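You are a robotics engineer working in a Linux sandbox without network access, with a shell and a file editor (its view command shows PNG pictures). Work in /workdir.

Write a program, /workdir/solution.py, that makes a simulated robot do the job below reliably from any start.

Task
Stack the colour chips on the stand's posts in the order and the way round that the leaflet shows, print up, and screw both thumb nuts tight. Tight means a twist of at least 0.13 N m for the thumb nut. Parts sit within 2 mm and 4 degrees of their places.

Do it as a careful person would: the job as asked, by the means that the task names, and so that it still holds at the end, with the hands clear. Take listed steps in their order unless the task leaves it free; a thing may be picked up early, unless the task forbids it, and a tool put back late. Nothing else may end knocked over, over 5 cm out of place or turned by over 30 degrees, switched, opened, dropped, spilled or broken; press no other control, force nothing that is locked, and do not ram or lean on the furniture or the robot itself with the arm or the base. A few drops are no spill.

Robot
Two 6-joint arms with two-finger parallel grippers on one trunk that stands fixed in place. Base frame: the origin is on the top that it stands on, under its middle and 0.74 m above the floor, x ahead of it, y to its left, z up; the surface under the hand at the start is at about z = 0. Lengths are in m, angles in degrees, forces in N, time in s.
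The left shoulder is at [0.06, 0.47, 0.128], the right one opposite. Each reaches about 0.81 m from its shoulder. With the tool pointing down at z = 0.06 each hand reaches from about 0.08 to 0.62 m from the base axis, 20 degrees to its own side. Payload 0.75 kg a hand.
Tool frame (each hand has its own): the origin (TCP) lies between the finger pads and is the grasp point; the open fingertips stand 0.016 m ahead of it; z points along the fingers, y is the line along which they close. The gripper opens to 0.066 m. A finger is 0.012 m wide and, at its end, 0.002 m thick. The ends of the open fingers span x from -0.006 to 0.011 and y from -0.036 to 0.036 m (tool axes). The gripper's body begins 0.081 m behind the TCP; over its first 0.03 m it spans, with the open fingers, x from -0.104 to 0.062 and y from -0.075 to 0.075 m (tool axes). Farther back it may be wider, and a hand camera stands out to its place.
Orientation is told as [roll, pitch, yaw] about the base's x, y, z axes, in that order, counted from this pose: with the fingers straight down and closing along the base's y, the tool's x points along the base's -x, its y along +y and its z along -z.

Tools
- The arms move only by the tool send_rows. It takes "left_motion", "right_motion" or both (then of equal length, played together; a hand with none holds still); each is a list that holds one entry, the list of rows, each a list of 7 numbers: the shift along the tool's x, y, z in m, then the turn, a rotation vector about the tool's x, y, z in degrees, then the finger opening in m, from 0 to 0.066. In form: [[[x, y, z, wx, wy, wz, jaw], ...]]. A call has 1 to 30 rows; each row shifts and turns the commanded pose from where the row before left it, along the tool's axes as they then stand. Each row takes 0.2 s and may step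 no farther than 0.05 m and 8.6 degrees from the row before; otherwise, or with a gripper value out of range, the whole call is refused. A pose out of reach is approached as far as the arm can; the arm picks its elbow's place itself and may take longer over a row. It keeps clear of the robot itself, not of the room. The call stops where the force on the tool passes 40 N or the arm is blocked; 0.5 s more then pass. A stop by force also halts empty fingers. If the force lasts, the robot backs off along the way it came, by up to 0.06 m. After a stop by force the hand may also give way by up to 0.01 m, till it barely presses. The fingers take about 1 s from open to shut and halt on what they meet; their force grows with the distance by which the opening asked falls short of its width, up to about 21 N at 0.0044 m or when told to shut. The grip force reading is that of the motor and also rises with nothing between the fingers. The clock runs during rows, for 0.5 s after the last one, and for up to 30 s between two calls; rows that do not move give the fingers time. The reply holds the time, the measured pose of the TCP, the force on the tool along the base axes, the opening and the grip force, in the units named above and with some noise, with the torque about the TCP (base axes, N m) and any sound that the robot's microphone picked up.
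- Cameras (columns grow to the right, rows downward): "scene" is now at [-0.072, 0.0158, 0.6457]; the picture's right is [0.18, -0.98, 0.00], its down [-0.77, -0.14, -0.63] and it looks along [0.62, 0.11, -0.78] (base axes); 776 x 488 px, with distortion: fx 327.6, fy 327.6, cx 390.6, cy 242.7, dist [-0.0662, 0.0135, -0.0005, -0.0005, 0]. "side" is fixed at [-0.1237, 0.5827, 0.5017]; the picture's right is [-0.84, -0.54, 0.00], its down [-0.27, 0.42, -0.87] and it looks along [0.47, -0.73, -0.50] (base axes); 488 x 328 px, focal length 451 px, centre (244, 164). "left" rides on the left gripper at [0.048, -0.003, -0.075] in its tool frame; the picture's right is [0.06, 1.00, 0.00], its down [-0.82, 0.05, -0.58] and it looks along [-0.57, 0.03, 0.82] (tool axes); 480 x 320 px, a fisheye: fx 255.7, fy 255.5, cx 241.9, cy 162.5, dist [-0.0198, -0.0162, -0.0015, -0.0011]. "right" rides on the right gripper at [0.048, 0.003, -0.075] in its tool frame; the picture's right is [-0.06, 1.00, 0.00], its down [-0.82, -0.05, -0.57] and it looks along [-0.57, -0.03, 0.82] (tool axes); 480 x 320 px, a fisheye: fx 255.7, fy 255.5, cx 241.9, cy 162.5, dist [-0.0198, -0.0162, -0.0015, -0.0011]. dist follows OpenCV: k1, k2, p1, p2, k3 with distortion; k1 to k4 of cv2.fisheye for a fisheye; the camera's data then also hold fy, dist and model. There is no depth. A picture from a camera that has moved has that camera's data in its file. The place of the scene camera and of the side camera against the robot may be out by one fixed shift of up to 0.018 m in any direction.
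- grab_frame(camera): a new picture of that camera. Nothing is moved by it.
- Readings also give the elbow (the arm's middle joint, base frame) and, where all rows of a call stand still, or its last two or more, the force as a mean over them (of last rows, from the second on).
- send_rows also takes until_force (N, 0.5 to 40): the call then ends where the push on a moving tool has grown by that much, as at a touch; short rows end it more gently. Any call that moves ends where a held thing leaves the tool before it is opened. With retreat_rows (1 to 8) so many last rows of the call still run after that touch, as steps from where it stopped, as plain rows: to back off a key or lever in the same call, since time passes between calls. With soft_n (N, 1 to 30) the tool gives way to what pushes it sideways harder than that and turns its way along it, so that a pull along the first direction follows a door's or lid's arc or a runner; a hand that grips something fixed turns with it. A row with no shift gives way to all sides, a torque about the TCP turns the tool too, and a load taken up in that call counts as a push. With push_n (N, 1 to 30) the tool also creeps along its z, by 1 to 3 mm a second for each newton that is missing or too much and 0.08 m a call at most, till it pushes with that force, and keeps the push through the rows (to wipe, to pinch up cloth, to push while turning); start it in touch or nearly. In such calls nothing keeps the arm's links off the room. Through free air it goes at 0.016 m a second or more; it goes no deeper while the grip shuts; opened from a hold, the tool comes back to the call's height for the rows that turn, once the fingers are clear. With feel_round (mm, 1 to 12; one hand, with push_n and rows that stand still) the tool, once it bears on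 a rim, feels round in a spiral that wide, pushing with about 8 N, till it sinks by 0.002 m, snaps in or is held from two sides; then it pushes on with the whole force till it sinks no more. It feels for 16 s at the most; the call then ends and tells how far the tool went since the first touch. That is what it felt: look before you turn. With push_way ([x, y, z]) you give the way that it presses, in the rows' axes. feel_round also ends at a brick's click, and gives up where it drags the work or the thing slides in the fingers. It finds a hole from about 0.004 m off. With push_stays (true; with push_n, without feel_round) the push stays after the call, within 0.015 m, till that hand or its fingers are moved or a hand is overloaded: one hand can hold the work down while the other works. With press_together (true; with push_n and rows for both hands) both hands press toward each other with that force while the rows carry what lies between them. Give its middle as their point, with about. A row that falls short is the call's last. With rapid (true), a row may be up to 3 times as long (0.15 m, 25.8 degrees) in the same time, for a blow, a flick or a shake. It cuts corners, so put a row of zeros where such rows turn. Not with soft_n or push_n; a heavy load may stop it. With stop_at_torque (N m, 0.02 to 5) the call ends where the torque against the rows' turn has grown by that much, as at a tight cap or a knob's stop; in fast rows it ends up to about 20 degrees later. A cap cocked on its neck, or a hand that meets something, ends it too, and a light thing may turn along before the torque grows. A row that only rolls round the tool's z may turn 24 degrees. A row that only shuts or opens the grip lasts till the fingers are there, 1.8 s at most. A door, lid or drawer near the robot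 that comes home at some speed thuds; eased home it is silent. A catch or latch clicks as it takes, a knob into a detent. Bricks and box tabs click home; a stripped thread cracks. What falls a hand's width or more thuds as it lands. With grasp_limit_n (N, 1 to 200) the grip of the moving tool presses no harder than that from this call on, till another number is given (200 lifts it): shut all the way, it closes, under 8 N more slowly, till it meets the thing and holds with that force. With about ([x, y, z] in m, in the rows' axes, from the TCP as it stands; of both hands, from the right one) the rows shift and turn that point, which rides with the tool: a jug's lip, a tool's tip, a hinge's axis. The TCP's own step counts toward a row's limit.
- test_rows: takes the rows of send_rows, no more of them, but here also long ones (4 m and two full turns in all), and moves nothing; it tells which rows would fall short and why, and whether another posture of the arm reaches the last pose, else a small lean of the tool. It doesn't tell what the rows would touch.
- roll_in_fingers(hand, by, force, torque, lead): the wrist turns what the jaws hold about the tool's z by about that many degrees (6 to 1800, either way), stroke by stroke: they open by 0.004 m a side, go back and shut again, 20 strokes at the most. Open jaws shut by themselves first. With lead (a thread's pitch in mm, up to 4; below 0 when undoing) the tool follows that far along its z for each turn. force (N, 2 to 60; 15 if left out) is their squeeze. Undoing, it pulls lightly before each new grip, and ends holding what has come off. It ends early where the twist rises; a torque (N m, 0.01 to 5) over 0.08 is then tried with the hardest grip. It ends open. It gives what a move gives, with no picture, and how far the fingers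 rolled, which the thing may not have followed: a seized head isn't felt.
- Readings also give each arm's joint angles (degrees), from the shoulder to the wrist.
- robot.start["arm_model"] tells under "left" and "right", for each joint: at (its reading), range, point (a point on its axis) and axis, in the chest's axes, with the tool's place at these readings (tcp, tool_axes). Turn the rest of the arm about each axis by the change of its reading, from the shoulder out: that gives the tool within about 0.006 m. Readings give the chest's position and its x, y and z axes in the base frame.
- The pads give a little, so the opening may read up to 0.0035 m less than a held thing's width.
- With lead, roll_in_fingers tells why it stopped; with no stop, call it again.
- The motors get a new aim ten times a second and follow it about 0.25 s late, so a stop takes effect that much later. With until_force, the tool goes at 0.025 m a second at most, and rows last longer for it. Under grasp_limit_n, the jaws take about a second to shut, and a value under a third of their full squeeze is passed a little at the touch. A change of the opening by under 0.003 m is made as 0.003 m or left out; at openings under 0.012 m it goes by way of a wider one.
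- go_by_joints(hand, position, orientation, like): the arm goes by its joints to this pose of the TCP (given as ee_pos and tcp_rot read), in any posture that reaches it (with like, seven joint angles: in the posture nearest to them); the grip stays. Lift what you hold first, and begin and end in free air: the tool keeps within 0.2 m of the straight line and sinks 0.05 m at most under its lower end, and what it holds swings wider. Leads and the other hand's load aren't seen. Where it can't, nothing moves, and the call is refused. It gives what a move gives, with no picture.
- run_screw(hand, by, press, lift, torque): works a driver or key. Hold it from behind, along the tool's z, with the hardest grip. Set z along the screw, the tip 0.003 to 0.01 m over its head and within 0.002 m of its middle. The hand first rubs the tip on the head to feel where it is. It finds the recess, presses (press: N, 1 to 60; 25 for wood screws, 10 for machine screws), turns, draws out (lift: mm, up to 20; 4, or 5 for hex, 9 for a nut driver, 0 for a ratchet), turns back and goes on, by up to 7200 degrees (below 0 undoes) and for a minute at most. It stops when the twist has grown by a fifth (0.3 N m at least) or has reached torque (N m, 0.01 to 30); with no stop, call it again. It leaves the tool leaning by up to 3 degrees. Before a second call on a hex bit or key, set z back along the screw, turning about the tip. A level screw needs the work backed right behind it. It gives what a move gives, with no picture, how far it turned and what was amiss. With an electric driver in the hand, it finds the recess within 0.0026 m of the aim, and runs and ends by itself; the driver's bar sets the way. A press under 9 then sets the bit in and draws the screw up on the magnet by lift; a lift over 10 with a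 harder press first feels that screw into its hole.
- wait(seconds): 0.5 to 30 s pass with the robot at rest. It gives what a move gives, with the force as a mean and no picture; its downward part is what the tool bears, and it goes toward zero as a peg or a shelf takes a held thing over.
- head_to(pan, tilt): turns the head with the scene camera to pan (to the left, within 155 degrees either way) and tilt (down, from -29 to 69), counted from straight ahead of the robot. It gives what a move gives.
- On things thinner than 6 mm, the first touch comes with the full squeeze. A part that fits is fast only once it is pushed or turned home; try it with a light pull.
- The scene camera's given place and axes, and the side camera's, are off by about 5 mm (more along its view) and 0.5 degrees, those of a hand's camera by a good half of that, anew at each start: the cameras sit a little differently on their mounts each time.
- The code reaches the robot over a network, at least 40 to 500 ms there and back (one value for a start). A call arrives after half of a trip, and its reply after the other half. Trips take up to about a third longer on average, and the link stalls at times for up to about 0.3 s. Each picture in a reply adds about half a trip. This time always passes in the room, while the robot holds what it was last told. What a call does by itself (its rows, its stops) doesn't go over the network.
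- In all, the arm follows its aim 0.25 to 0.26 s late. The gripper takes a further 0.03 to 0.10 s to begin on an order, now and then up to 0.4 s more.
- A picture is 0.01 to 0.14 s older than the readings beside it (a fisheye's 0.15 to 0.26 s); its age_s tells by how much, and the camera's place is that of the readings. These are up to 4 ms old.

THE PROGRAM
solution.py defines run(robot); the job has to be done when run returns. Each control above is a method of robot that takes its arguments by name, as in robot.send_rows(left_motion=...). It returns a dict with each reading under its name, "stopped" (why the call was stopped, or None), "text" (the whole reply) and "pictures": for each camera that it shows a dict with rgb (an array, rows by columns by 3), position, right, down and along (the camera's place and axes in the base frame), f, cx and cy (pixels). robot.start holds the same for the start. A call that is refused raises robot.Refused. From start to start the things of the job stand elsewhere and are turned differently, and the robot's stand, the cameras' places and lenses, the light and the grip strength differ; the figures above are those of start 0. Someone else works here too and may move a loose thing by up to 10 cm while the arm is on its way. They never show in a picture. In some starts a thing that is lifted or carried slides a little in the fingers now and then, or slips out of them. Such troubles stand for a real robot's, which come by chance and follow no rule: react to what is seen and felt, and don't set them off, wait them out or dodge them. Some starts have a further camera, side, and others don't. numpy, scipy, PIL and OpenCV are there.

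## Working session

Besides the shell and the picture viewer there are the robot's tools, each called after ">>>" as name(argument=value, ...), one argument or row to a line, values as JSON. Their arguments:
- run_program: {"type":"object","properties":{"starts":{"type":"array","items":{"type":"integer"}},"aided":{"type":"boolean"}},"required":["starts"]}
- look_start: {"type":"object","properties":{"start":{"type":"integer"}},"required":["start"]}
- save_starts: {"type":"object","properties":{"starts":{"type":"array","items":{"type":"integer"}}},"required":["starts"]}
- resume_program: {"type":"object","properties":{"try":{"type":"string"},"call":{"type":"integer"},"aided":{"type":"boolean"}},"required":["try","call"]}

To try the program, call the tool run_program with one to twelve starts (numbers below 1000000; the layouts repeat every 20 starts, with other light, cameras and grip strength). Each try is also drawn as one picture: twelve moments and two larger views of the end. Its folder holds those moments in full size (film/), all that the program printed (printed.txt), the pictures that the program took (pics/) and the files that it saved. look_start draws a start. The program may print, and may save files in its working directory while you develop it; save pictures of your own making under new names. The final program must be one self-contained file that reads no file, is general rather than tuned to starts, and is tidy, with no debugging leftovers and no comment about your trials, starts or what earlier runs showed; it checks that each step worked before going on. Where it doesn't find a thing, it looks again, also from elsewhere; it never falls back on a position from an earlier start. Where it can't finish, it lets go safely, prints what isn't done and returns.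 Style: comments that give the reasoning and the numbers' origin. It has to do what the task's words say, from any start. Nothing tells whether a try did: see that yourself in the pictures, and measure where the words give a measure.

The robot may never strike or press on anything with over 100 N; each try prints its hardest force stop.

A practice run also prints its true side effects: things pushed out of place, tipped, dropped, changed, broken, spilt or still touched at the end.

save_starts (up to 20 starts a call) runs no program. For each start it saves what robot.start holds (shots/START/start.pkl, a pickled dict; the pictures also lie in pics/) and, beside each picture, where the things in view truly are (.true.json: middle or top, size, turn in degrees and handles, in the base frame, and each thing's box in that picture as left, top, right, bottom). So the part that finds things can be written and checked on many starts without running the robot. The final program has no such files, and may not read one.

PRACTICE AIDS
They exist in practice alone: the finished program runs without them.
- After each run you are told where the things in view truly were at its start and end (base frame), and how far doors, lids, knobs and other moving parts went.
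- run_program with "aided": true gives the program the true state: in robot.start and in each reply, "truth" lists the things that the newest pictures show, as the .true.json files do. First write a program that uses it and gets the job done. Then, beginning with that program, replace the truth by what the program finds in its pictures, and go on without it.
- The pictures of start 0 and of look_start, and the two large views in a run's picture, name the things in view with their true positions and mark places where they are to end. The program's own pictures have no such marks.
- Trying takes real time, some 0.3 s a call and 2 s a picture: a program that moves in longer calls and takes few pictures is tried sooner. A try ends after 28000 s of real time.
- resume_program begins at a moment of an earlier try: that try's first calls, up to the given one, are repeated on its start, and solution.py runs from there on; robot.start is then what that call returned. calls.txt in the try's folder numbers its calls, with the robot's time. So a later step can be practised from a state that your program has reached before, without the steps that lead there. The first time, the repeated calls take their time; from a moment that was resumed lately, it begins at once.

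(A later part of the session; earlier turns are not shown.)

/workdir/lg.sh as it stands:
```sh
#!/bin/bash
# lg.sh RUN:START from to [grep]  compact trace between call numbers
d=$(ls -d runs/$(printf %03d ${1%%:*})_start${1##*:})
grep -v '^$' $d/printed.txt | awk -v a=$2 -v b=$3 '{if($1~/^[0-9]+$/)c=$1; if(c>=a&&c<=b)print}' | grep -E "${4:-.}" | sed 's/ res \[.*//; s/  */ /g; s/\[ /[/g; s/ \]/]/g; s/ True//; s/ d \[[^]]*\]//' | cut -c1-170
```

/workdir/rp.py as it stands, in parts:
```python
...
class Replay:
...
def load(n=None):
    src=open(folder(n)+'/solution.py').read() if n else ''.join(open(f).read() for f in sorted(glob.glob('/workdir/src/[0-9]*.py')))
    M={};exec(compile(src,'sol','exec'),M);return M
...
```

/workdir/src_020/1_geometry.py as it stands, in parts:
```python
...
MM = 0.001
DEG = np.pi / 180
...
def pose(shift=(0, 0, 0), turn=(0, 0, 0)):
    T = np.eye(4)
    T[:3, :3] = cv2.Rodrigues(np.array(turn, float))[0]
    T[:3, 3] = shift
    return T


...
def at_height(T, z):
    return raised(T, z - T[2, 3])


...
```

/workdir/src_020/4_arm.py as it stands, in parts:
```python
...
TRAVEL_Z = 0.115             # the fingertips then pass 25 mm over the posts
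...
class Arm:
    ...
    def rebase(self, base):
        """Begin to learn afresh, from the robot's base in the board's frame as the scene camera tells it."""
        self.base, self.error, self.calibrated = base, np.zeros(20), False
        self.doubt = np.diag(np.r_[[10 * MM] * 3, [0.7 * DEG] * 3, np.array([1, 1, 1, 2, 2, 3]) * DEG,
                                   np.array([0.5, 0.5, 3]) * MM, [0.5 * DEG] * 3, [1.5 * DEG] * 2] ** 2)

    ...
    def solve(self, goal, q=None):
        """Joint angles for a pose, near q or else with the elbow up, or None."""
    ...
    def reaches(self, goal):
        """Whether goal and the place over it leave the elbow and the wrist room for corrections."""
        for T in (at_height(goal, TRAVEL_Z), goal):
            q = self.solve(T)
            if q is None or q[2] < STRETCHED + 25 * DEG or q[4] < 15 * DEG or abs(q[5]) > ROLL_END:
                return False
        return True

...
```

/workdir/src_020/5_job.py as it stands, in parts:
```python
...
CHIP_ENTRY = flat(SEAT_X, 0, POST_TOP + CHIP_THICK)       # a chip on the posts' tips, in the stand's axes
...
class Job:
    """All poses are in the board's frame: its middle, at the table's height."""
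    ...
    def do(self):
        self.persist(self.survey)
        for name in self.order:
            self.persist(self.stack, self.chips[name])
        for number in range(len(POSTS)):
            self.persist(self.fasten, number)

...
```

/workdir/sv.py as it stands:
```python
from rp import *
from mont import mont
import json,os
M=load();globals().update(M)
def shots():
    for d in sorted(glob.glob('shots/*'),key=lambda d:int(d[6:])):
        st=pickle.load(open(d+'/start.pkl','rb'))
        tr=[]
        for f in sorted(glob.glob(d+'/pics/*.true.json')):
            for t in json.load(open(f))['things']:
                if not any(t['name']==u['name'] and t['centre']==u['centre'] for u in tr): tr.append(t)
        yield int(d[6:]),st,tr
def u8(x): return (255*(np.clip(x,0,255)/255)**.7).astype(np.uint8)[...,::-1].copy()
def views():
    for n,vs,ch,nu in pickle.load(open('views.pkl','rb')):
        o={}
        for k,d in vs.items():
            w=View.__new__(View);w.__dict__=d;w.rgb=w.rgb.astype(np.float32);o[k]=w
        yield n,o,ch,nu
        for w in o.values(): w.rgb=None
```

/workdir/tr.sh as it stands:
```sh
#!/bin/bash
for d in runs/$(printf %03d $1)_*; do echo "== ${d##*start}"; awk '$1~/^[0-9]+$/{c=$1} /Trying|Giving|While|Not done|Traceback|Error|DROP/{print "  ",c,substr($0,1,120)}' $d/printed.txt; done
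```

>>> run_program(
  starts=[901,923,945,967,989,1004,1015,1038,1050,1073],
)

```text
start 901: the program ran to its end; ended at 1105 s after 558 calls; force stops 0; side effects: none; picture: runs/020_start901/film.png
truly, at the start (base frame, m): black chip middle [0.408, 0.131, 0.018], turned -90.0 degrees; brown chip middle [0.28, -0.167, 0.018], turned -90.0 degrees; red chip middle [0.408, -0.315, 0.018], turned -90.0 degrees; orange chip middle [0.28, 0.057, 0.018], turned -90.0 degrees; yellow chip middle [0.28, -0.315, 0.018], turned -90.0 degrees; green chip middle [0.408, 0.205, 0.018], turned -90.0 degrees; teal chip middle [0.28, 0.131, 0.018], turned -90.0 degrees; blue chip middle [0.408, -0.167, 0.018], turned -90.0 degrees; purple chip middle [0.28, -0.241, 0.018], turned -90.0 degrees; pink chip middle [0.28, 0.205, 0.018], turned -90.0 degrees; cover chip middle [0.408, 0.057, 0.018], turned -90.0 degrees; thumb nut middle [0.097, -0.093, 0.007], turned -140.0 degrees; thumb nut middle [0.141, -0.163, 0.007], turned -13.0 degrees; chip stand middle [0.332, -0.055, 0.041], turned -90.0 degrees; kit board middle [0.345, -0.055, 0.008], turned -90.0 degrees; teal t-shirt middle [0.447, 0.468, 0.044], its own corners (two of the hem, then the upper outer ends) [[0.353, 0.46, 0.004], [0.457, 0.487, 0.002], [0.366, 0.339, 0.012], [0.378, 0.528, 0.001]], the middle of its top edge [0.557, 0.436, 0.004], 12% lying open
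truly, at the end (base frame, m): black chip middle [0.329, -0.057, 0.032], turned -88.0 degrees; brown chip middle [0.329, -0.057, 0.035], turned -88.0 degrees; red chip middle [0.33, -0.057, 0.038], turned -88.0 degrees; orange chip middle [0.329, -0.057, 0.041], turned -88.0 degrees; yellow chip middle [0.33, -0.057, 0.044], turned -88.0 degrees; green chip middle [0.33, -0.056, 0.047], turned -88.0 degrees; teal chip middle [0.329, -0.057, 0.051], turned -88.0 degrees; blue chip middle [0.33, -0.056, 0.054], turned -88.0 degrees; purple chip middle [0.329, -0.057, 0.057], turned -89.0 degrees; pink chip middle [0.329, -0.056, 0.06], turned -88.0 degrees; cover chip middle [0.329, -0.056, 0.063], turned -88.0 degrees; thumb nut middle [0.298, -0.057, 0.072], turned -138.0 degrees; thumb nut middle [0.155, -0.207, 0.007], turned 88.0 degrees; teal t-shirt middle [0.447, 0.468, 0.044], its own corners (two of the hem, then the upper outer ends) [[0.353, 0.46, 0.004], [0.457, 0.487, 0.002], [0.366, 0.339, 0.012], [0.378, 0.528, 0.001]], the middle of its top edge [0.557, 0.436, 0.004], 12% lying open; chip stand middle [0.325, -0.056, 0.041], turned -88.0 degrees; kit board middle [0.345, -0.055, 0.008], turned -90.0 degrees

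start 923: the program ran to its end; ended at 1249 s after 605 calls; force stops 0; side effects: none; picture: runs/020_start923/film.png
truly, at the start (base frame, m): black chip middle [0.408, 0.131, 0.018], turned -90.0 degrees; brown chip middle [0.28, -0.167, 0.018], turned -90.0 degrees; red chip middle [0.408, -0.315, 0.018], turned -90.0 degrees; orange chip middle [0.28, 0.057, 0.018], turned -90.0 degrees; yellow chip middle [0.28, -0.315, 0.018], turned -90.0 degrees; green chip middle [0.408, 0.205, 0.018], turned -90.0 degrees; teal chip middle [0.28, 0.131, 0.018], turned -90.0 degrees; blue chip middle [0.408, -0.167, 0.018], turned -90.0 degrees; purple chip middle [0.28, -0.241, 0.018], turned -90.0 degrees; pink chip middle [0.28, 0.205, 0.018], turned -90.0 degrees; cover chip middle [0.408, 0.057, 0.018], turned -90.0 degrees; thumb nut middle [0.144, -0.054, 0.007], turned -68.0 degrees; thumb nut middle [0.14, -0.109, 0.007], turned -94.0 degrees; chip stand middle [0.332, -0.055, 0.041], turned -90.0 degrees; kit board middle [0.345, -0.055, 0.008], turned -90.0 degrees; colour chip leaflet middle [0.618, -0.033, 0.133], turned -90.0 degrees
truly, at the end (base frame, m): black chip middle [0.336, -0.063, 0.032], turned -95.0 degrees; brown chip middle [0.335, -0.063, 0.035], turned -95.0 degrees; red chip middle [0.335, -0.063, 0.038], turned -96.0 degrees; orange chip middle [0.336, -0.063, 0.041], turned -96.0 degrees; yellow chip middle [0.336, -0.063, 0.044], turned -96.0 degrees; green chip middle [0.335, -0.063, 0.047], turned -95.0 degrees; teal chip middle [0.336, -0.063, 0.051], turned -95.0 degrees; blue chip middle [0.335, -0.064, 0.054], turned -95.0 degrees; purple chip middle [0.335, -0.064, 0.057], turned -95.0 degrees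; pink chip middle [0.335, -0.063, 0.06], turned -96.0 degrees; cover chip middle [0.335, -0.064, 0.063], turned -96.0 degrees; thumb nut middle [0.372, -0.067, 0.072], turned -86.0 degrees; thumb nut middle [0.304, -0.06, 0.072], turned -117.0 degrees; teal t-shirt middle [0.447, 0.468, 0.044], its own corners (two of the hem, then the upper outer ends) [[0.353, 0.46, 0.004], [0.457, 0.487, 0.002], [0.366, 0.339, 0.012], [0.378, 0.528, 0.001]], the middle of its top edge [0.557, 0.436, 0.004], 12% lying open; chip stand middle [0.331, -0.063, 0.041], turned -96.0 degrees

start 945: the program ran to its end; ended at 802 s after 397 calls; force stops 0; side effects: none; picture: runs/020_start945/film.png
truly, at the start (base frame, m): black chip middle [0.408, 0.031, 0.018], turned -90.0 degrees; brown chip middle [0.28, -0.267, 0.018], turned -90.0 degrees; red chip middle [0.408, -0.415, 0.018], turned -90.0 degrees; orange chip middle [0.28, -0.043, 0.018], turned -90.0 degrees; yellow chip middle [0.28, -0.415, 0.018], turned -90.0 degrees; green chip middle [0.408, 0.105, 0.018], turned -90.0 degrees; teal chip middle [0.28, 0.031, 0.018], turned -90.0 degrees; blue chip middle [0.408, -0.267, 0.018], turned -90.0 degrees; purple chip middle [0.28, -0.341, 0.018], turned -90.0 degrees; pink chip middle [0.28, 0.105, 0.018], turned -90.0 degrees; cover chip middle [0.408, -0.043, 0.018], turned -90.0 degrees; thumb nut middle [0.107, -0.272, 0.007], turned -32.0 degrees; thumb nut middle [0.133, -0.106, 0.007], turned 28.0 degrees; chip stand middle [0.332, -0.155, 0.041], turned -90.0 degrees; kit board middle [0.345, -0.155, 0.008], turned -90.0 degrees; colour chip leaflet middle [0.611, -0.148, 0.133], turned -91.0 degrees
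truly, at the end (base frame, m): black chip middle [0.337, -0.155, 0.032], turned -90.0 degrees; brown chip middle [0.335, -0.155, 0.035], turned -90.0 degrees; red chip middle [0.335, -0.155, 0.038], turned -90.0 degrees; orange chip middle [0.335, -0.155, 0.041], turned -90.0 degrees; yellow chip middle [0.336, -0.155, 0.044], turned -90.0 degrees; green chip middle [0.335, -0.155, 0.047], turned -90.0 degrees; teal chip middle [0.335, -0.155, 0.05], turned -90.0 degrees; blue chip middle [0.336, -0.155, 0.053], turned -90.0 degrees; purple chip middle [0.335, -0.156, 0.057], turned -90.0 degrees; pink chip middle [0.335, -0.156, 0.06], turned -90.0 degrees; cover chip middle [0.335, -0.156, 0.063], turned -90.0 degrees; thumb nut middle [0.138, -0.319, 0.007], turned 147.0 degrees; thumb nut middle [0.133, -0.106, 0.007], turned 28.0 degrees; teal t-shirt middle [0.447, 0.368, 0.044], its own corners (two of the hem, then the upper outer ends) [[0.353, 0.359, 0.004], [0.457, 0.387, 0.002], [0.366, 0.239, 0.012], [0.378, 0.427, 0.001]], the middle of its top edge [0.557, 0.335, 0.004], 12% lying open; chip stand middle [0.332, -0.155, 0.041], turned -90.0 degrees; kit board middle [0.345, -0.155, 0.008], turned -90.0 degrees

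start 967: the program ran to its end; ended at 966 s after 514 calls; force stops 0; side effects: none; picture: runs/020_start967/film.png
truly, at the start (base frame, m): black chip middle [0.358, 0.131, 0.018], turned -90.0 degrees; brown chip middle [0.23, -0.167, 0.018], turned -90.0 degrees; red chip middle [0.358, -0.315, 0.018], turned -90.0 degrees; orange chip middle [0.23, 0.057, 0.018], turned -90.0 degrees; yellow chip middle [0.23, -0.315, 0.018], turned -90.0 degrees; green chip middle [0.358, 0.205, 0.018], turned -90.0 degrees; teal chip middle [0.23, 0.131, 0.018], turned -90.0 degrees; blue chip middle [0.358, -0.167, 0.018], turned -90.0 degrees; purple chip middle [0.23, -0.241, 0.018], turned -90.0 degrees; pink chip middle [0.23, 0.205, 0.018], turned -90.0 degrees; cover chip middle [0.358, 0.057, 0.018], turned -90.0 degrees; thumb nut middle [0.083, -0.089, 0.007], turned -55.0 degrees; thumb nut middle [0.129, -0.261, 0.007], turned -28.0 degrees; chip stand middle [0.282, -0.055, 0.041], turned -90.0 degrees; kit board middle [0.295, -0.055, 0.008], turned -90.0 degrees; colour chip leaflet middle [0.561, -0.085, 0.133], turned -91.0 degrees
truly, at the end (base frame, m): black chip middle [0.286, -0.054, 0.032], turned -90.0 degrees; brown chip middle [0.286, -0.054, 0.035], turned -90.0 degrees; red chip middle [0.286, -0.054, 0.038], turned -90.0 degrees; orange chip middle [0.286, -0.054, 0.041], turned -90.0 degrees; yellow chip middle [0.286, -0.054, 0.044], turned -90.0 degrees; green chip middle [0.286, -0.054, 0.047], turned -90.0 degrees; teal chip middle [0.286, -0.054, 0.051], turned -90.0 degrees; blue chip middle [0.286, -0.054, 0.054], turned -90.0 degrees; purple chip middle [0.286, -0.055, 0.057], turned -90.0 degrees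; pink chip middle [0.286, -0.054, 0.06], turned -90.0 degrees; cover chip middle [0.286, -0.055, 0.063], turned -90.0 degrees; thumb nut middle [0.255, -0.054, 0.072], turned -43.0 degrees; thumb nut middle [0.22, -0.203, 0.015], turned 122.0 degrees; teal t-shirt middle [0.397, 0.468, 0.044], its own corners (two of the hem, then the upper outer ends) [[0.303, 0.459, 0.004], [0.407, 0.487, 0.002], [0.316, 0.339, 0.012], [0.328, 0.527, 0.001]], the middle of its top edge [0.507, 0.435, 0.004], 12% lying open; chip stand middle [0.282, -0.054, 0.041], turned -90.0 degrees; kit board middle [0.295, -0.055, 0.008], turned -90.0 degrees

start 989: the program ran to its end; ended at 884 s after 456 calls; force stops 0; side effects: none; picture: runs/020_start989/film.png
truly, at the start (base frame, m): black chip middle [0.408, 0.131, 0.018], turned -90.0 degrees; brown chip middle [0.28, -0.167, 0.018], turned -90.0 degrees; red chip middle [0.408, -0.315, 0.018], turned -90.0 degrees; orange chip middle [0.28, 0.057, 0.018], turned -90.0 degrees; yellow chip middle [0.28, -0.315, 0.018], turned -90.0 degrees; green chip middle [0.408, 0.205, 0.018], turned -90.0 degrees; teal chip middle [0.28, 0.131, 0.018], turned -90.0 degrees; blue chip middle [0.408, -0.167, 0.018], turned -90.0 degrees; purple chip middle [0.28, -0.241, 0.018], turned -90.0 degrees; pink chip middle [0.28, 0.205, 0.018], turned -90.0 degrees; cover chip middle [0.408, 0.057, 0.018], turned -90.0 degrees; thumb nut middle [0.142, -0.005, 0.007], turned 116.0 degrees; thumb nut middle [0.152, -0.158, 0.007], turned -43.0 degrees; chip stand middle [0.332, -0.055, 0.041], turned -90.0 degrees; kit board middle [0.345, -0.055, 0.008], turned -90.0 degrees; colour chip leaflet middle [0.609, -0.078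, 0.133], turned -93.0 degrees
truly, at the end (base frame, m): black chip middle [0.337, -0.055, 0.032], turned -90.0 degrees; brown chip middle [0.336, -0.055, 0.035], turned -90.0 degrees; red chip middle [0.336, -0.055, 0.038], turned -90.0 degrees; orange chip middle [0.336, -0.056, 0.041], turned -90.0 degrees; yellow chip middle [0.336, -0.055, 0.044], turned -90.0 degrees; green chip middle [0.337, -0.056, 0.047], turned -90.0 degrees; teal chip middle [0.337, -0.054, 0.05], turned -90.0 degrees; blue chip middle [0.336, -0.056, 0.053], turned -90.0 degrees; purple chip middle [0.336, -0.056, 0.057], turned -90.0 degrees; pink chip middle [0.336, -0.054, 0.06], turned -90.0 degrees; cover chip middle [0.336, -0.056, 0.063], turned -90.0 degrees; thumb nut middle [0.142, -0.005, 0.007], turned 116.0 degrees; thumb nut middle [0.163, -0.19, 0.007], turned 90.0 degrees; teal t-shirt middle [0.447, 0.468, 0.044], its own corners (two of the hem, then the upper outer ends) [[0.353, 0.459, 0.004], [0.457, 0.487, 0.002], [0.366, 0.339, 0.012], [0.378, 0.527, 0.001]], the middle of its top edge [0.557, 0.435, 0.004], 12% lying open; chip stand middle [0.332, -0.055, 0.041], turned -90.0 degrees

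start 1004: the program ran to its end; ended at 77 s after 29 calls; force stops 0; side effects: none; picture: runs/020_start1004/film.png
truly, at the start (base frame, m): black chip middle [0.408, 0.131, 0.018], turned -90.0 degrees; brown chip middle [0.28, -0.167, 0.018], turned -90.0 degrees; red chip middle [0.408, -0.315, 0.018], turned -90.0 degrees; orange chip middle [0.28, 0.057, 0.018], turned -90.0 degrees; yellow chip middle [0.28, -0.315, 0.018], turned -90.0 degrees; green chip middle [0.408, 0.205, 0.018], turned -90.0 degrees; teal chip middle [0.28, 0.131, 0.018], turned -90.0 degrees; blue chip middle [0.408, -0.167, 0.018], turned -90.0 degrees; purple chip middle [0.28, -0.241, 0.018], turned -90.0 degrees; pink chip middle [0.28, 0.205, 0.018], turned -90.0 degrees; cover chip middle [0.408, 0.057, 0.018], turned -90.0 degrees; thumb nut middle [0.101, -0.1, 0.007], turned -141.0 degrees; thumb nut middle [0.195, -0.267, 0.01], turned -106.0 degrees; chip stand middle [0.332, -0.055, 0.041], turned -90.0 degrees; kit board middle [0.345, -0.055, 0.008], turned -90.0 degrees; colour chip leaflet middle [0.605, 0.007, 0.133], turned -88.0 degrees
truly, at the end (base frame, m): black chip middle [0.335, -0.054, 0.032], turned -90.0 degrees; brown chip middle [0.28, -0.167, 0.018], turned -90.0 degrees; red chip middle [0.408, -0.315, 0.018], turned -90.0 degrees; orange chip middle [0.28, 0.057, 0.018], turned -90.0 degrees; yellow chip middle [0.28, -0.315, 0.018], turned -90.0 degrees; green chip middle [0.408, 0.205, 0.018], turned -90.0 degrees; teal chip middle [0.28, 0.131, 0.018], turned -90.0 degrees; blue chip middle [0.408, -0.167, 0.018], turned -90.0 degrees; purple chip middle [0.28, -0.241, 0.018], turned -90.0 degrees; pink chip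 middle [0.28, 0.205, 0.018], turned -90.0 degrees; cover chip middle [0.408, 0.057, 0.018], turned -90.0 degrees; thumb nut middle [0.101, -0.1, 0.007], turned -141.0 degrees; thumb nut middle [0.195, -0.267, 0.01], turned -106.0 degrees; chip stand middle [0.332, -0.055, 0.041], turned -90.0 degrees; kit board middle [0.345, -0.055, 0.008], turned -90.0 degrees; colour chip leaflet middle [0.605, 0.007, 0.133], turned -88.0 degrees

start 1015: the program ran to its end; ended at 1055 s after 545 calls; force stops 0; side effects: none; picture: runs/020_start1015/film.png
truly, at the start (base frame, m): black chip middle [0.408, 0.031, 0.018], turned -90.0 degrees; brown chip middle [0.28, -0.267, 0.018], turned -90.0 degrees; red chip middle [0.408, -0.415, 0.018], turned -90.0 degrees; orange chip middle [0.28, -0.043, 0.018], turned -90.0 degrees; yellow chip middle [0.28, -0.415, 0.018], turned -90.0 degrees; green chip middle [0.408, 0.105, 0.018], turned -90.0 degrees; teal chip middle [0.28, 0.031, 0.018], turned -90.0 degrees; blue chip middle [0.408, -0.267, 0.018], turned -90.0 degrees; purple chip middle [0.28, -0.341, 0.018], turned -90.0 degrees; pink chip middle [0.28, 0.105, 0.018], turned -90.0 degrees; cover chip middle [0.408, -0.043, 0.018], turned -90.0 degrees; thumb nut middle [0.123, -0.156, 0.007], turned 179.0 degrees; thumb nut middle [0.195, -0.249, 0.01], turned 17.0 degrees; chip stand middle [0.332, -0.155, 0.041], turned -90.0 degrees; kit board middle [0.345, -0.155, 0.008], turned -90.0 degrees; teal t-shirt middle [0.447, 0.368, 0.044], its own corners (two of the hem, then the upper outer ends) [[0.353, 0.36, 0.004], [0.457, 0.387, 0.002], [0.366, 0.239, 0.012], [0.378, 0.428, 0.001]], the middle of its top edge [0.557, 0.336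, 0.004], 12% lying open
truly, at the end (base frame, m): black chip middle [0.332, -0.155, 0.032], turned -92.0 degrees; brown chip middle [0.333, -0.155, 0.035], turned -92.0 degrees; red chip middle [0.333, -0.155, 0.038], turned -92.0 degrees; orange chip middle [0.333, -0.155, 0.041], turned -92.0 degrees; yellow chip middle [0.333, -0.155, 0.044], turned -92.0 degrees; green chip middle [0.333, -0.156, 0.047], turned -92.0 degrees; teal chip middle [0.333, -0.156, 0.051], turned -92.0 degrees; blue chip middle [0.333, -0.155, 0.054], turned -91.0 degrees; purple chip middle [0.333, -0.155, 0.057], turned -92.0 degrees; pink chip middle [0.333, -0.156, 0.06], turned -92.0 degrees; cover chip middle [0.333, -0.156, 0.063], turned -92.0 degrees; thumb nut middle [0.302, -0.154, 0.072], turned 151.0 degrees; thumb nut middle [0.37, -0.156, 0.072], turned 10.0 degrees; teal t-shirt middle [0.447, 0.368, 0.044], its own corners (two of the hem, then the upper outer ends) [[0.353, 0.36, 0.004], [0.457, 0.387, 0.002], [0.366, 0.239, 0.012], [0.378, 0.428, 0.001]], the middle of its top edge [0.557, 0.336, 0.004], 12% lying open; chip stand middle [0.329, -0.155, 0.041], turned -92.0 degrees; kit board middle [0.345, -0.154, 0.008], turned -90.0 degrees

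start 1038: the program ran to its end; ended at 908 s after 463 calls; force stops 0; side effects: none; picture: runs/020_start1038/film.png
truly, at the start (base frame, m): black chip middle [0.408, 0.131, 0.018], turned -90.0 degrees; brown chip middle [0.28, -0.167, 0.018], turned -90.0 degrees; red chip middle [0.408, -0.315, 0.018], turned -90.0 degrees; orange chip middle [0.28, 0.057, 0.018], turned -90.0 degrees; yellow chip middle [0.28, -0.315, 0.018], turned -90.0 degrees; green chip middle [0.408, 0.205, 0.018], turned -90.0 degrees; teal chip middle [0.28, 0.131, 0.018], turned -90.0 degrees; blue chip middle [0.408, -0.167, 0.018], turned -90.0 degrees; purple chip middle [0.28, -0.241, 0.018], turned -90.0 degrees; pink chip middle [0.28, 0.205, 0.018], turned -90.0 degrees; cover chip middle [0.408, 0.057, 0.018], turned -90.0 degrees; thumb nut middle [0.195, 0.005, 0.01], turned 27.0 degrees; thumb nut middle [0.138, -0.199, 0.007], turned 43.0 degrees; chip stand middle [0.332, -0.055, 0.041], turned -90.0 degrees; kit board middle [0.345, -0.055, 0.008], turned -90.0 degrees; colour chip leaflet middle [0.612, -0.031, 0.133], turned -91.0 degrees
truly, at the end (base frame, m): black chip middle [0.337, -0.055, 0.032], turned -90.0 degrees; brown chip middle [0.337, -0.055, 0.035], turned -90.0 degrees; red chip middle [0.337, -0.055, 0.038], turned -90.0 degrees; orange chip middle [0.336, -0.055, 0.041], turned -90.0 degrees; yellow chip middle [0.336, -0.056, 0.044], turned -90.0 degrees; green chip middle [0.336, -0.055, 0.047], turned -90.0 degrees; teal chip middle [0.336, -0.055, 0.05], turned -90.0 degrees; blue chip middle [0.336, -0.056, 0.053], turned -90.0 degrees; purple chip middle [0.336, -0.055, 0.057], turned -90.0 degrees;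 pink chip middle [0.336, -0.055, 0.06], turned -90.0 degrees; cover chip middle [0.336, -0.055, 0.063], turned -90.0 degrees; thumb nut middle [0.195, 0.005, 0.01], turned 27.0 degrees; thumb nut middle [0.13, -0.258, 0.007], turned -91.0 degrees; teal t-shirt middle [0.447, 0.468, 0.044], its own corners (two of the hem, then the upper outer ends) [[0.353, 0.459, 0.004], [0.457, 0.487, 0.002], [0.366, 0.339, 0.012], [0.378, 0.527, 0.001]], the middle of its top edge [0.557, 0.435, 0.004], 12% lying open; chip stand middle [0.332, -0.055, 0.041], turned -90.0 degrees

start 1050: the program ran to its end; ended at 950 s after 432 calls; force stops 0; side effects: none; picture: runs/020_start1050/film.png
truly, at the start (base frame, m): black chip middle [0.408, 0.081, 0.018], turned -90.0 degrees; brown chip middle [0.28, -0.217, 0.018], turned -90.0 degrees; red chip middle [0.408, -0.365, 0.018], turned -90.0 degrees; orange chip middle [0.28, 0.007, 0.018], turned -90.0 degrees; yellow chip middle [0.28, -0.365, 0.018], turned -90.0 degrees; green chip middle [0.408, 0.155, 0.018], turned -90.0 degrees; teal chip middle [0.28, 0.081, 0.018], turned -90.0 degrees; blue chip middle [0.408, -0.217, 0.018], turned -90.0 degrees; purple chip middle [0.28, -0.291, 0.018], turned -90.0 degrees; pink chip middle [0.28, 0.155, 0.018], turned -90.0 degrees; cover chip middle [0.408, 0.007, 0.018], turned -90.0 degrees; thumb nut middle [0.152, -0.073, 0.007], turned -115.0 degrees; thumb nut middle [0.127, -0.173, 0.007], turned 63.0 degrees; chip stand middle [0.332, -0.105, 0.041], turned -90.0 degrees; kit board middle [0.345, -0.105, 0.008], turned -90.0 degrees; teal t-shirt middle [0.447, 0.418, 0.044], its own corners (two of the hem, then the upper outer ends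) [[0.353, 0.409, 0.004], [0.457, 0.437, 0.002], [0.366, 0.289, 0.012], [0.378, 0.477, 0.001]], the middle of its top edge [0.557, 0.385, 0.004], 12% lying open
truly, at the end (base frame, m): black chip middle [0.335, -0.105, 0.032], turned -90.0 degrees; brown chip middle [0.336, -0.105, 0.035], turned -90.0 degrees; red chip middle [0.336, -0.106, 0.038], turned -90.0 degrees; orange chip middle [0.336, -0.106, 0.041], turned -90.0 degrees; yellow chip middle [0.336, -0.105, 0.044], turned -90.0 degrees; green chip middle [0.336, -0.105, 0.047], turned -90.0 degrees; teal chip middle [0.336, -0.105, 0.05], turned -90.0 degrees; blue chip middle [0.336, -0.106, 0.053], turned -90.0 degrees; purple chip middle [0.335, -0.105, 0.057], turned -89.0 degrees; pink chip middle [0.335, -0.105, 0.06], turned -89.0 degrees; cover chip middle [0.336, -0.106, 0.063], turned -90.0 degrees; thumb nut middle [0.152, -0.073, 0.007], turned -115.0 degrees; thumb nut middle [0.129, -0.133, 0.007], turned -69.0 degrees; teal t-shirt middle [0.447, 0.418, 0.044], its own corners (two of the hem, then the upper outer ends) [[0.353, 0.409, 0.004], [0.457, 0.437, 0.002], [0.366, 0.289, 0.012], [0.378, 0.477, 0.001]], the middle of its top edge [0.557, 0.385, 0.004], 12% lying open; chip stand middle [0.332, -0.105, 0.041], turned -90.0 degrees; kit board middle [0.345, -0.105, 0.008], turned -90.0 degrees

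start 1073: the program ran to its end; ended at 1067 s after 564 calls; force stops 0; side effects: none; picture: runs/020_start1073/film.png
truly, at the start (base frame, m): black chip middle [0.408, 0.131, 0.018], turned -90.0 degrees; brown chip middle [0.28, -0.167, 0.018], turned -90.0 degrees; red chip middle [0.408, -0.315, 0.018], turned -90.0 degrees; orange chip middle [0.28, 0.057, 0.018], turned -90.0 degrees; yellow chip middle [0.28, -0.315, 0.018], turned -90.0 degrees; green chip middle [0.408, 0.205, 0.018], turned -90.0 degrees; teal chip middle [0.28, 0.131, 0.018], turned -90.0 degrees; blue chip middle [0.408, -0.167, 0.018], turned -90.0 degrees; purple chip middle [0.28, -0.241, 0.018], turned -90.0 degrees; pink chip middle [0.28, 0.205, 0.018], turned -90.0 degrees; cover chip middle [0.408, 0.057, 0.018], turned -90.0 degrees; thumb nut middle [0.139, -0.067, 0.007], turned -119.0 degrees; thumb nut middle [0.158, -0.148, 0.007], turned 148.0 degrees; chip stand middle [0.332, -0.055, 0.041], turned -90.0 degrees; kit board middle [0.345, -0.055, 0.008], turned -90.0 degrees; colour chip leaflet middle [0.611, -0.01, 0.133], turned -90.0 degrees
truly, at the end (base frame, m): black chip middle [0.335, -0.051, 0.032], turned -93.0 degrees; brown chip middle [0.334, -0.051, 0.035], turned -93.0 degrees; red chip middle [0.334, -0.051, 0.038], turned -93.0 degrees; orange chip middle [0.335, -0.052, 0.041], turned -92.0 degrees; yellow chip middle [0.335, -0.051, 0.044], turned -93.0 degrees; green chip middle [0.335, -0.051, 0.047], turned -93.0 degrees; teal chip middle [0.335, -0.051, 0.051], turned -92.0 degrees; blue chip middle [0.334, -0.052, 0.054], turned -93.0 degrees; purple chip middle [0.334, -0.051, 0.057], turned -93.0 degrees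; pink chip middle [0.335, -0.051, 0.06], turned -93.0 degrees; cover chip middle [0.335, -0.052, 0.063], turned -92.0 degrees; thumb nut middle [0.303, -0.05, 0.072], turned -134.0 degrees; thumb nut middle [0.165, -0.112, 0.007], turned -170.0 degrees; teal t-shirt middle [0.447, 0.468, 0.044], its own corners (two of the hem, then the upper outer ends) [[0.353, 0.46, 0.004], [0.457, 0.487, 0.002], [0.366, 0.339, 0.012], [0.378, 0.528, 0.001]], the middle of its top edge [0.557, 0.436, 0.004], 12% lying open; chip stand middle [0.33, -0.051, 0.041], turned -93.0 degrees; kit board middle [0.345, -0.054, 0.008], turned -90.0 degrees
```

```bash
cd /workdir; ./tr.sh 20 | cut -c1-110 | grep -v 'simulated\|Not done' | awk '{k=$0; sub(/^ *[0-9]+ /,"",k); if(k!=p)print; p=k}'
```

```text
== 1004
   29 Trying again: out of the left hand's reach
   29 Giving up: Trouble("out of the left hand's reach")
   29 While leaving: out of the left hand's reach
== 1015
   13 Trying again: the black is no longer where it was
   299  299   610 DROP nut [-221.6   -0.8   61.8    0.2   -0.    -0.2]
   421  421   826 DROP nut [-149.7  -89.7   66.9   -1.7  -35.1  -10.4]
== 1038
   365  365   745 DROP nut [-207.8 -147.6   68.3    0.5   -0.     0.2]
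   380 Trying again: the nut is no longer where it was
   462 Giving up: Trouble('the nut is no longer where it was')
== 1050
   334  334   760 DROP nut [-216.8  -69.    60.4    0.1   -0.     0.4]
   349 Trying again: the nut is no longer where it was
   431 Giving up: Trouble('the nut is no longer where it was')
== 1073
   346  346   701 DROP nut [-187.6  -94.2   60.7    0.3   -0.1    0.1]
   470 Trying again: the nut is no longer where it was
   563 Giving up: Trouble('the nut is no longer where it was')
== 901
   338  338   709 DROP nut [-245.8  -40.    66.5    0.2   -0.4   -0.3]
   460  460   933 DROP nut [-203.8 -110.3   61.5    0.1   -0.2    0. ]
   475 Trying again: the nut is no longer where it was
   557 Giving up: Trouble('the nut is no longer where it was')
== 923
   374  374   818 DROP nut [-205.   -53.9   60.8   -0.1   -0.     0.2]
   492 Trying again: the right hand: stopped in row 5 (right hand): the held thing left the tool; the commande
== 945
   299  299   625 DROP nut [-232.2 -119.1   62.     0.4   -0.2   -0.2]
   314 Trying again: the nut is no longer where it was
   396 Giving up: Trouble('the nut is no longer where it was')
== 967
   256  256   496 DROP nut [-165.1 -204.9   62.9    0.5   -0.4   -0.4]
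   292 Trying again: the nut is no longer where it was
   513 Giving up: Trouble('the nut is no longer where it was')
== 989
   358  358   723 DROP nut [-194.4 -105.7   69.5    0.3   -0.2   -0. ]
   373 Trying again: the nut is no longer where it was
   455 Giving up: Trouble('the nut is no longer where it was')
```

```bash
cd /workdir; ./lg.sh 20:1004 0 30 | grep -v miss | cut -c1-150 | tail -42
```

```text
 0 0 SCENE_VIEWS
 4 7 STACK black
 4 7 TAKE left black [-1. 0. 9.1 -0. 168. -0.]
 4 7 CALIBRATE left
 6 19 mount 0.9107142857142857 [-5.12 -2.73 -0.44]
 7 19 look l 0.94 tool [-70.9 194.9 180.6 0. 0.7 0.3] stand [-13.2 0.2 -0.2] 1.00
 9 25 look l 0.92 tool [-48.4 221.3 139.3 0. -0.2 -50.1] stand [-13.2 -0. -0.4] 1.00
 11 30 look l 0.95 tool [-51.7 150.2 139. 0.7 0.2 40.2] stand [-13.1 0.3 -0.1] 1.00
 13 34 look l 0.91 tool [63.1 184.8 115.4 -0.4 -12.5 -0.] stand [-13.1 0.3 -0.1] 1.00
 13 34 print black 88.6 180
 15 41 look l 0.88 tool [64.6 183.3 50.1 -2. -13.5 0.4] stand [-13.1 0.3 -0.1] 1.00
 15 41 print black 100.1 114
 16 45 lower 0.5 F [0.3, 1.1, 4.3]
 17 47 grip 0 0.0409 tool [61.7 184.6 28.6 -0.4 -11.7 0.1]
 18 50 CHECK_STAND left [-10.2 0.3 86.6 0.2 168.3 -0.]
 20 52 look l 0.98 tool [-13.6 71. 114.8 3.3 -11.8 29.8] stand [-13. 0.2 -0.] 1.00 held [-0.9 -0. -9.7 0. 11.6 -0.1] 0.94
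 23 61 look l 0.95 tool [-8.8 -0.7 93.7 -0.4 -12. 0.1] stand [-13. 0.2 -0.] 1.00 held [-0.6 0.1 -9.9 -0.5 11.9 0.] 0.90
 25 67 look l 0.94 tool [-9.8 -0.9 95.6 -0.2 -12.4 -0.] stand [-13. 0.2 -0.] 1.00 held [-0.6 0.3 -8.5 0. 13.4 -0.4] 0.78
 26 71 lower -3.9 F [-2.1, 4.5, 0.8]
 27 71 look l 0.95 tool [-10.6 0.5 76.6 1.4 -11.6 -0.2] stand [-13. 0.2 -0.1] 1.00 held [0.3 0.1 -10.4 0. 12.4 0.1] 0.78
 28 75 LET_GO left
 29 77 grip 0.058 0.0577 tool [-10.2 -0.1 46.8 1.6 -11.8 -0.1]
Trying again: out of the left hand's reach
Trying again: out of the left hand's reach
Trying again: out of the left hand's reach
Trying again: out of the left hand's reach
Trying again: out of the left hand's reach
Trying again: out of the left hand's reach
Trying again: out of the left hand's reach
Giving up: Trouble("out of the left hand's reach")
While leaving: out of the left hand's reach
While leaving: out of the left hand's reach
Not done: the black chip is not stacked; the blue chip is not stacked; the brown chip is not stacked; the green chip is not stacked; the orange chip i
 29 77 END cpu 16
```

```bash
cd /workdir; cat > t47.py <<'E'
from rp import *
M=load();globals().update(M)
R=Replay('20:1004');job=Job(R)
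try: job.do()
except (End,Trouble) as e: print(repr(e))
a=job.arms[1];print('q',a.q/DEG,'err',a.error[:3]/MM,a.error[6:12]/DEG,a.chain.limits.T/DEG)
for z in (.05,.07,.09,.1,.11,.115):
    q=a.solve(at_height(a.tool,z));print(z,None if q is None else q/DEG)
g=job.stand.T@CHIP_ENTRY@pose((-.001,0,.0091),(0,168*DEG,0))
for lab in ('cal','uncal'):
    print(lab,[None if q is None else q/DEG for q in (a.solve(g),a.solve(at_height(g,TRAVEL_Z)))],a.reaches(g));a.rebase(a.base)
E
python3 t47.py | grep -v Trying; ./lg.sh 20:945 299 328 | cut -c1-150; ./lg.sh 20:967 256 330 | grep -v miss | cut -c1-150
```

```text
Trouble("out of the left hand's reach")
q [ 66.79  55.01  36.8  -12.43  84.21  67.02] err [ 1.07 15.11 -0.96] [-0.18 -0.37 -0.34  0.85  1.23 -0.07] [[-175. -104.    2. -175. -105. -175.]
 [ 175.   70.  178.  175.  126.  175.]]
0.05 [ 66.79  54.98  36.24 -12.42  84.79  66.9 ]
0.07 [ 66.8   55.18  32.04 -12.4   88.72  66.11]
0.09 [ 66.81  56.43  25.77 -12.44  93.64  65.11]
0.1 [ 66.82  58.03  20.69 -12.52  97.05  64.41]
0.11 None
0.115 None
 299 625 DROP nut [-232.2 -119.1 62. 0.4 -0.2 -0.2]
Trying again: simulated slip
 301 628 grip 0 0.0 tool [-233.3 -118.9 74.1 0.5 -0.5 -0.2]
 302 629 grip 0.04 0.04 tool [-233.3 -119.1 74. 0.5 -0.5 -0.2]
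 303 631 FASTEN 0
 303 631 FIND_NUT right
 303 631 SCENE_VIEWS
 308 638 look r 0.98 tool [-129. -234.1 112.5 0.6 0.1 50.3] stand [-13.2 0.8 -0.] 1.00
 310 643 look r 0.99 tool [-128.7 -84.3 115.2 0.1 0.1 -49.8] stand [-13.2 0.8 -0.] 1.00
 312 646 look r 0.97 tool [-215. -163.5 115.8 0.5 -0.2 0.3] stand [-13.2 0.8 -0.] 1.00
 312 646 nut [-206.7 -163.6 7. -0. -180. -0.] []
 312 646 PLAN_STAND_UP right nut
 312 646 TAKE right nut [4.3 0. -10.8 0. -40. 0.]
 314 650 look r 0.81 tool [-210.4 -166.3 112.9 -0.7 -40.7 0.2] stand [-13.2 0.8 -0.] 1.00
Trying again: the nut is no longer where it was
 314 650 FASTEN 0
 314 650 FIND_NUT right
 314 650 SCENE_VIEWS
 319 659 look r 0.99 tool [-130.9 -232.2 112.8 0.7 -0.1 50.4] stand [-13.2 0.8 -0.] 1.00
 321 664 look r 0.99 tool [-129.5 -84. 115.8 0. 0.1 -49.8] stand [-13.2 0.8 -0.] 1.00
 323 667 look r 0.96 tool [-215.3 -162.8 115.4 0.5 -0.2 0.3] stand [-13.2 0.8 -0.] 1.00
 323 667 nut [-206.7 -163.6 7. -0. -180. -0.] []
 323 667 PLAN_STAND_UP right nut
 323 667 TAKE right nut [4.3 0. -10.8 0. -40. 0.]
 325 670 look r 0.80 tool [-210.1 -166.3 113.3 -0.7 -40.6 -0.] stand [-13.2 0.8 -0.] 1.00
Trying again: the nut is no longer where it was
 325 670 SCENE_VIEWS
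 328 676 FASTEN 0
 328 676 FIND_NUT right
 328 676 SCENE_VIEWS
 256 496 DROP nut [-165.1 -204.9 62.9 0.5 -0.4 -0.4]
Trying again: simulated slip
 258 498 grip 0 0.0 tool [-160.7 -204. 74.2 0.8 -1.2 0.1]
 259 500 grip 0.04 0.04 tool [-160.1 -204.4 74.4 0.8 -1.4 -0.1]
 260 502 FASTEN 0
 260 502 FIND_NUT right
 260 502 SCENE_VIEWS
 265 509 look r 0.99 tool [-65.5 -307.5 114. 0.4 0.2 50.2] stand [-13.1 -0.7 -0.2] 1.00
 267 513 look r 0.96 tool [-66.1 -161.2 114.1 -0.5 0.2 -50.] stand [-13.1 -0.7 -0.2] 1.00
 269 516 look r 0.98 tool [-152. -233.8 116.3 0.3 -0.3 0.4]
 269 516 nut [-144.5 -233.5 9.7 -0.3 -35. -1.] []
 269 516 PLAN_STAND_UP right nut
 269 516 TAKE right nut [7.2 0. 12.6 -0. -160. -0.]
 271 518 look r 0.98 tool [-145.6 -233.4 116.8 0.7 -15.5 -1.5] stand [-13.1 -0.7 -0.2] 1.00
 273 524 look r 0.89 tool [-144. -223. 47.4 6.7 -16.5 -1.9]
 274 528 lower -0.4 F [-0.7, -1.9, 2.6]
 275 530 grip 0 0.025 tool [-144.7 -233.1 24.4 0.4 -15.6 -1.6]
 276 530 look r 0.82 tool [-144.5 -233.6 24.2 0.4 -15.6 -1.6] held [-4.3 -0.2 -14. 0. -19.4 0.] 0.00
 277 533 SET_DOWN right [-72. -150. 16. 0. 0. 0.]
 279 535 look r 0.99 tool [-64.9 -149.8 115.7 0.1 20.1 0.3] stand [-13.1 -0.7 -0.2] 1.00 held [-2.9 -0.1 -14. 0. -19.4 0.] 0.00
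 281 541 look r 0.98 tool [-62.6 -145.8 44.3 2.3 17.8 0.4] stand [-13.1 -0.7 -0.2] 1.00 held [-4.2 0. -14. 0. -19.4 0.] 0.00
 282 544 lower -0.7 F [-0.1, -1.4, 1.8]
 282 544 LET_GO right
 283 545 grip 0.04 0.04 tool [-65.6 -148.9 26.9 0.3 19.9 0.3]
 286 550 look r 0.98 tool [7.1 -221.7 115.8 0.4 -0.3 50.3] stand [-13.1 -0.7 -0.2] 1.00
 288 554 look r 0.99 tool [6. -76.1 113.5 -0.5 0.2 -49.8] stand [-13. -0.6 -0.1] 0.98
 290 557 look r 0.98 tool [-78.9 -147.6 114.8 0.4 -0.2 0.3] stand [-13. -0.6 -0.1] 1.00
 290 557 nut [-75.2 -148.2 15. -0. -180. -0.] []
 290 557 PLAN_STAND_UP right nut
 290 557 TAKE right nut [4.3 0. -10.8 0. -40. 0.]
 292 560 look r 0.98 tool [-78.5 -147.8 117. 0.6 -40.5 -0.3] stand [-13. -0.6 -0.1] 1.00
Trying again: the nut is no longer where it was
 292 560 FASTEN 0
 292 560 FIND_NUT right
 292 560 SCENE_VIEWS
 297 569 look r 0.98 tool [-130.7 -107.3 113.1 -0.4 0.2 49.8] stand [-13. -0.6 -0.1] 1.00
 299 573 look r 0.98 tool [-128.6 39.7 111.4 -0.7 -0.5 -49.8] stand [-13. -0.6 -0.1] 1.00
 301 578 look r 0.98 tool [-103.9 -18.9 114.5 -0.2 0.2 100.3] stand [-13. -0.6 -0.1] 1.00
 301 578 nut [-211.3 -34.5 7. 0. 0. 0.] []
 301 578 TAKE right nut [2.4 0. 11.5 0. 180. 0.]
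 303 584 look r 0.96 tool [-208.4 -36.7 114.1 0.2 -0.3 -29.9]
 305 589 look r 1.00 tool [-208.9 -32.2 39.2 3. 0.2 -30.1]
 307 594 look r 1.00 tool [-208.3 -31.6 39.7 3. 0.2 -30.1]
 309 599 look r 1.00 tool [-209.1 -32.5 38.9 3. 0.3 -29.8]
 311 604 look r 1.00 tool [-208.7 -29.8 40.1 3.3 0.3 -29.8]
 312 607 lower -1.0 F [-0.6, -4.5, 1.0]
 313 608 grip 0 0.0248 tool [-208.8 -35.1 17.8 0. -0.4 -29.8]
 314 608 look r 0.96 tool [-208.7 -35.4 17.7 0. -0.4 -29.9] held [-2.9 -0.2 -10.8 0. 0.3 0.] 0.00
 315 611 SEAT_NUT right 0
 315 611 CHECK_STAND right [-37.2 -0.3 91.8 0.2 179.7 -0.]
 317 613 look r 0.99 tool [-12.8 -69.3 115.4 -0.4 0.1 -30.2] stand [-13.1 0.3 0.] 0.98 held [-3. -0.2 -10.8 0. 0.3 0.] 0.00
 320 620 look r 0.99 tool [-37.9 3.3 103.9 1.7 -0.5 0.3] stand [-13. 0.5 -0.1] 1.00 held [-3. -0.3 -10.8 0. 0.3 0.] 0.00
 322 625 look r 0.99 tool [-37.7 1.4 104.1 1.3 -0.8 0.1] stand [-13. 0.7 -0.1] 1.00 held [-3. -0.4 -10.8 0. 0.3 0.] 0.00
 324 630 look r 0.99 tool [-37.8 2.2 102.1 1.2 -0.7 -0.] stand [-13. 0.7 -0.1] 1.00 held [-3. -0.3 -10.8 0. 0.3 0.] 0.00
 326 635 look r 0.99 tool [-36.6 4.5 105.6 1.8 -1.1 -0.] stand [-13. 0.9 -0.] 1.00 held [-3.1 -0.3 -10.8 0. 0.3 0.] 0.00
 328 640 look r 1.00 tool [-36.9 2.5 102.4 1.1 -0.8 -0.1] stand [-13. 0.8 -0.] 1.00 held [-3. -0.3 -10.8 0. 0.3 0.] 0.00
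 329 642 lower 1.3 F [-4.4, -7.0, 4.7]
 330 642 look r 1.00 tool [-36.9 1.2 88.1 -0.5 0. -0.1] stand [-13. 1.1 0.4] 1.00 held [-2.4 -0.4 -10.8 0. 0.3 0.] 0.00Traceback (most recent call last):
  File "/workdir/t47.py", line 9, in <module>
    g=job.stand.T@CHIP_ENTRY@pose((-.001,0,.0091),(0,168*DEG,0))
      ~~~~~~~~~~~^~~~~~~~~~~
ValueError: matmul: Input operand 0 does not have enough dimensions (has 0, gufunc core with signature (n?,k),(k,m?)->(n?,m?) requires 1)
```

```bash
cd /workdir; python3 show.py 20:945 1.3 308 312 314
```

```text
(no output)
```

View /workdir/v/s.png

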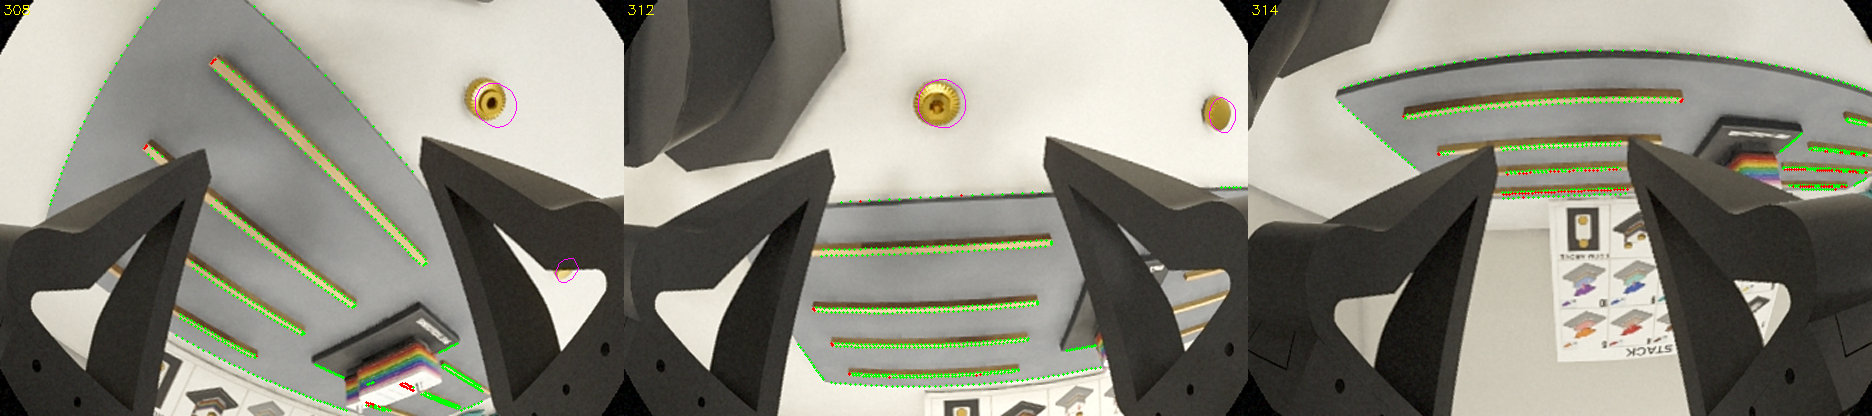

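```bash
cd /workdir; ./lg.sh 20:1015 11 26 | grep -v miss | cut -c1-140; cat runs/020_*/printed.txt | awk '$3=="print"{k=$4; if(!(k in m)||$6<m[k])m[k]=$6; n[k]++; if($5=="False")f[k]++} END{for(k in m)print k,m[k],n[k],f[k]+0}' | sort | tr '\n' ';'; echo; cat t36.py | head -30
```

```text
 11 27 look r 0.91 tool [-48.9 -149.8 141. 0.1 -0.2 -39.9] stand [-13.3 -0.2 0.2] 1.00
 13 31 look r 0.75 tool [38.7 187.1 111.3 -0.5 -20.1 0.6] stand [-13.3 -0.1 0.2] 0.96
 13 31 print black 71.0 169
Trying again: the black is no longer where it was
 13 31 SCENE_VIEWS
 16 36 STUDY_CHIP black
 18 41 look r 0.80 tool [32.1 187. 113.1 -0.6 -20.2 -0.1] stand [-13.3 0. 0.1] 1.00
 18 41 STACK black
 18 41 PASS_ON black [-9.3 0. 77.1 -0. 0. 0.1]
 18 41 TAKE right black [-7.7 -0. 7.2 -177.3 0. -31.3]
 20 49 look r 0.83 tool [58.2 186.4 113.8 31.9 0.6 -176.9] stand [-13.3 0. 0.1] 1.00
 20 49 print black 55.1 205
 22 55 look r 0.77 tool [58. 189.3 44.2 32.2 2.6 -176.2]
 22 55 print black 59.0 136
 23 57 lower -0.1 F [-8.5, -14.5, 5.8]
 24 59 grip 0 0.0408 tool [57.4 188. 28.2 31.2 0.2 -176.]
 25 62 SET_DOWN right [63. -186. 19.2 0. 0. 0.]
black 55.1 37 0;blue 62.1 18 0;brown 67.9 18 0;green 13.7 34 0;orange 18.9 30 0;pink 23.1 36 0;purple 53.8 18 0;red 52.3 19 0;teal 43.3 33 0;white 31.0 28 0;yellow 21.4 18 0;
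from show import *
S=[]
for d in sorted(glob.glob('runs/01[567]_*')):
    run='%d:%s'%(int(d[5:8]),d.split('start')[1]);D=logof(run);lines=open(d+'/printed.txt').read().split('\n')
    for i,l in enumerate(lines):
        if '  nut [' in l:
            x=np.array(l.split('[')[1].split(']')[0].split(),float)[:3]*MM
            if abs(x[2]-.012)<1e-5: continue
            sil=[]
            for m in lines[i-3:i]:
                if 'look' in m:
                    v,th,held=view_at(D,int(m.split()[0]));s=nut_silhouette(v,flat(x[0],x[1],.012))
                    if s: sil.append(s)
            tipped=abs(x[2]-.0097)<3e-4 and abs(x[0]+.15)<.012
            S.append((run+' '+l.split()[0],sil,tipped))
pickle.dump(S,open('sils.pkl','wb'));print(len(S),sum(s[2] for s in S))
```

```bash
cd /workdir; python3 show.py 20:1015 2 13
```

```text
(no output)
```

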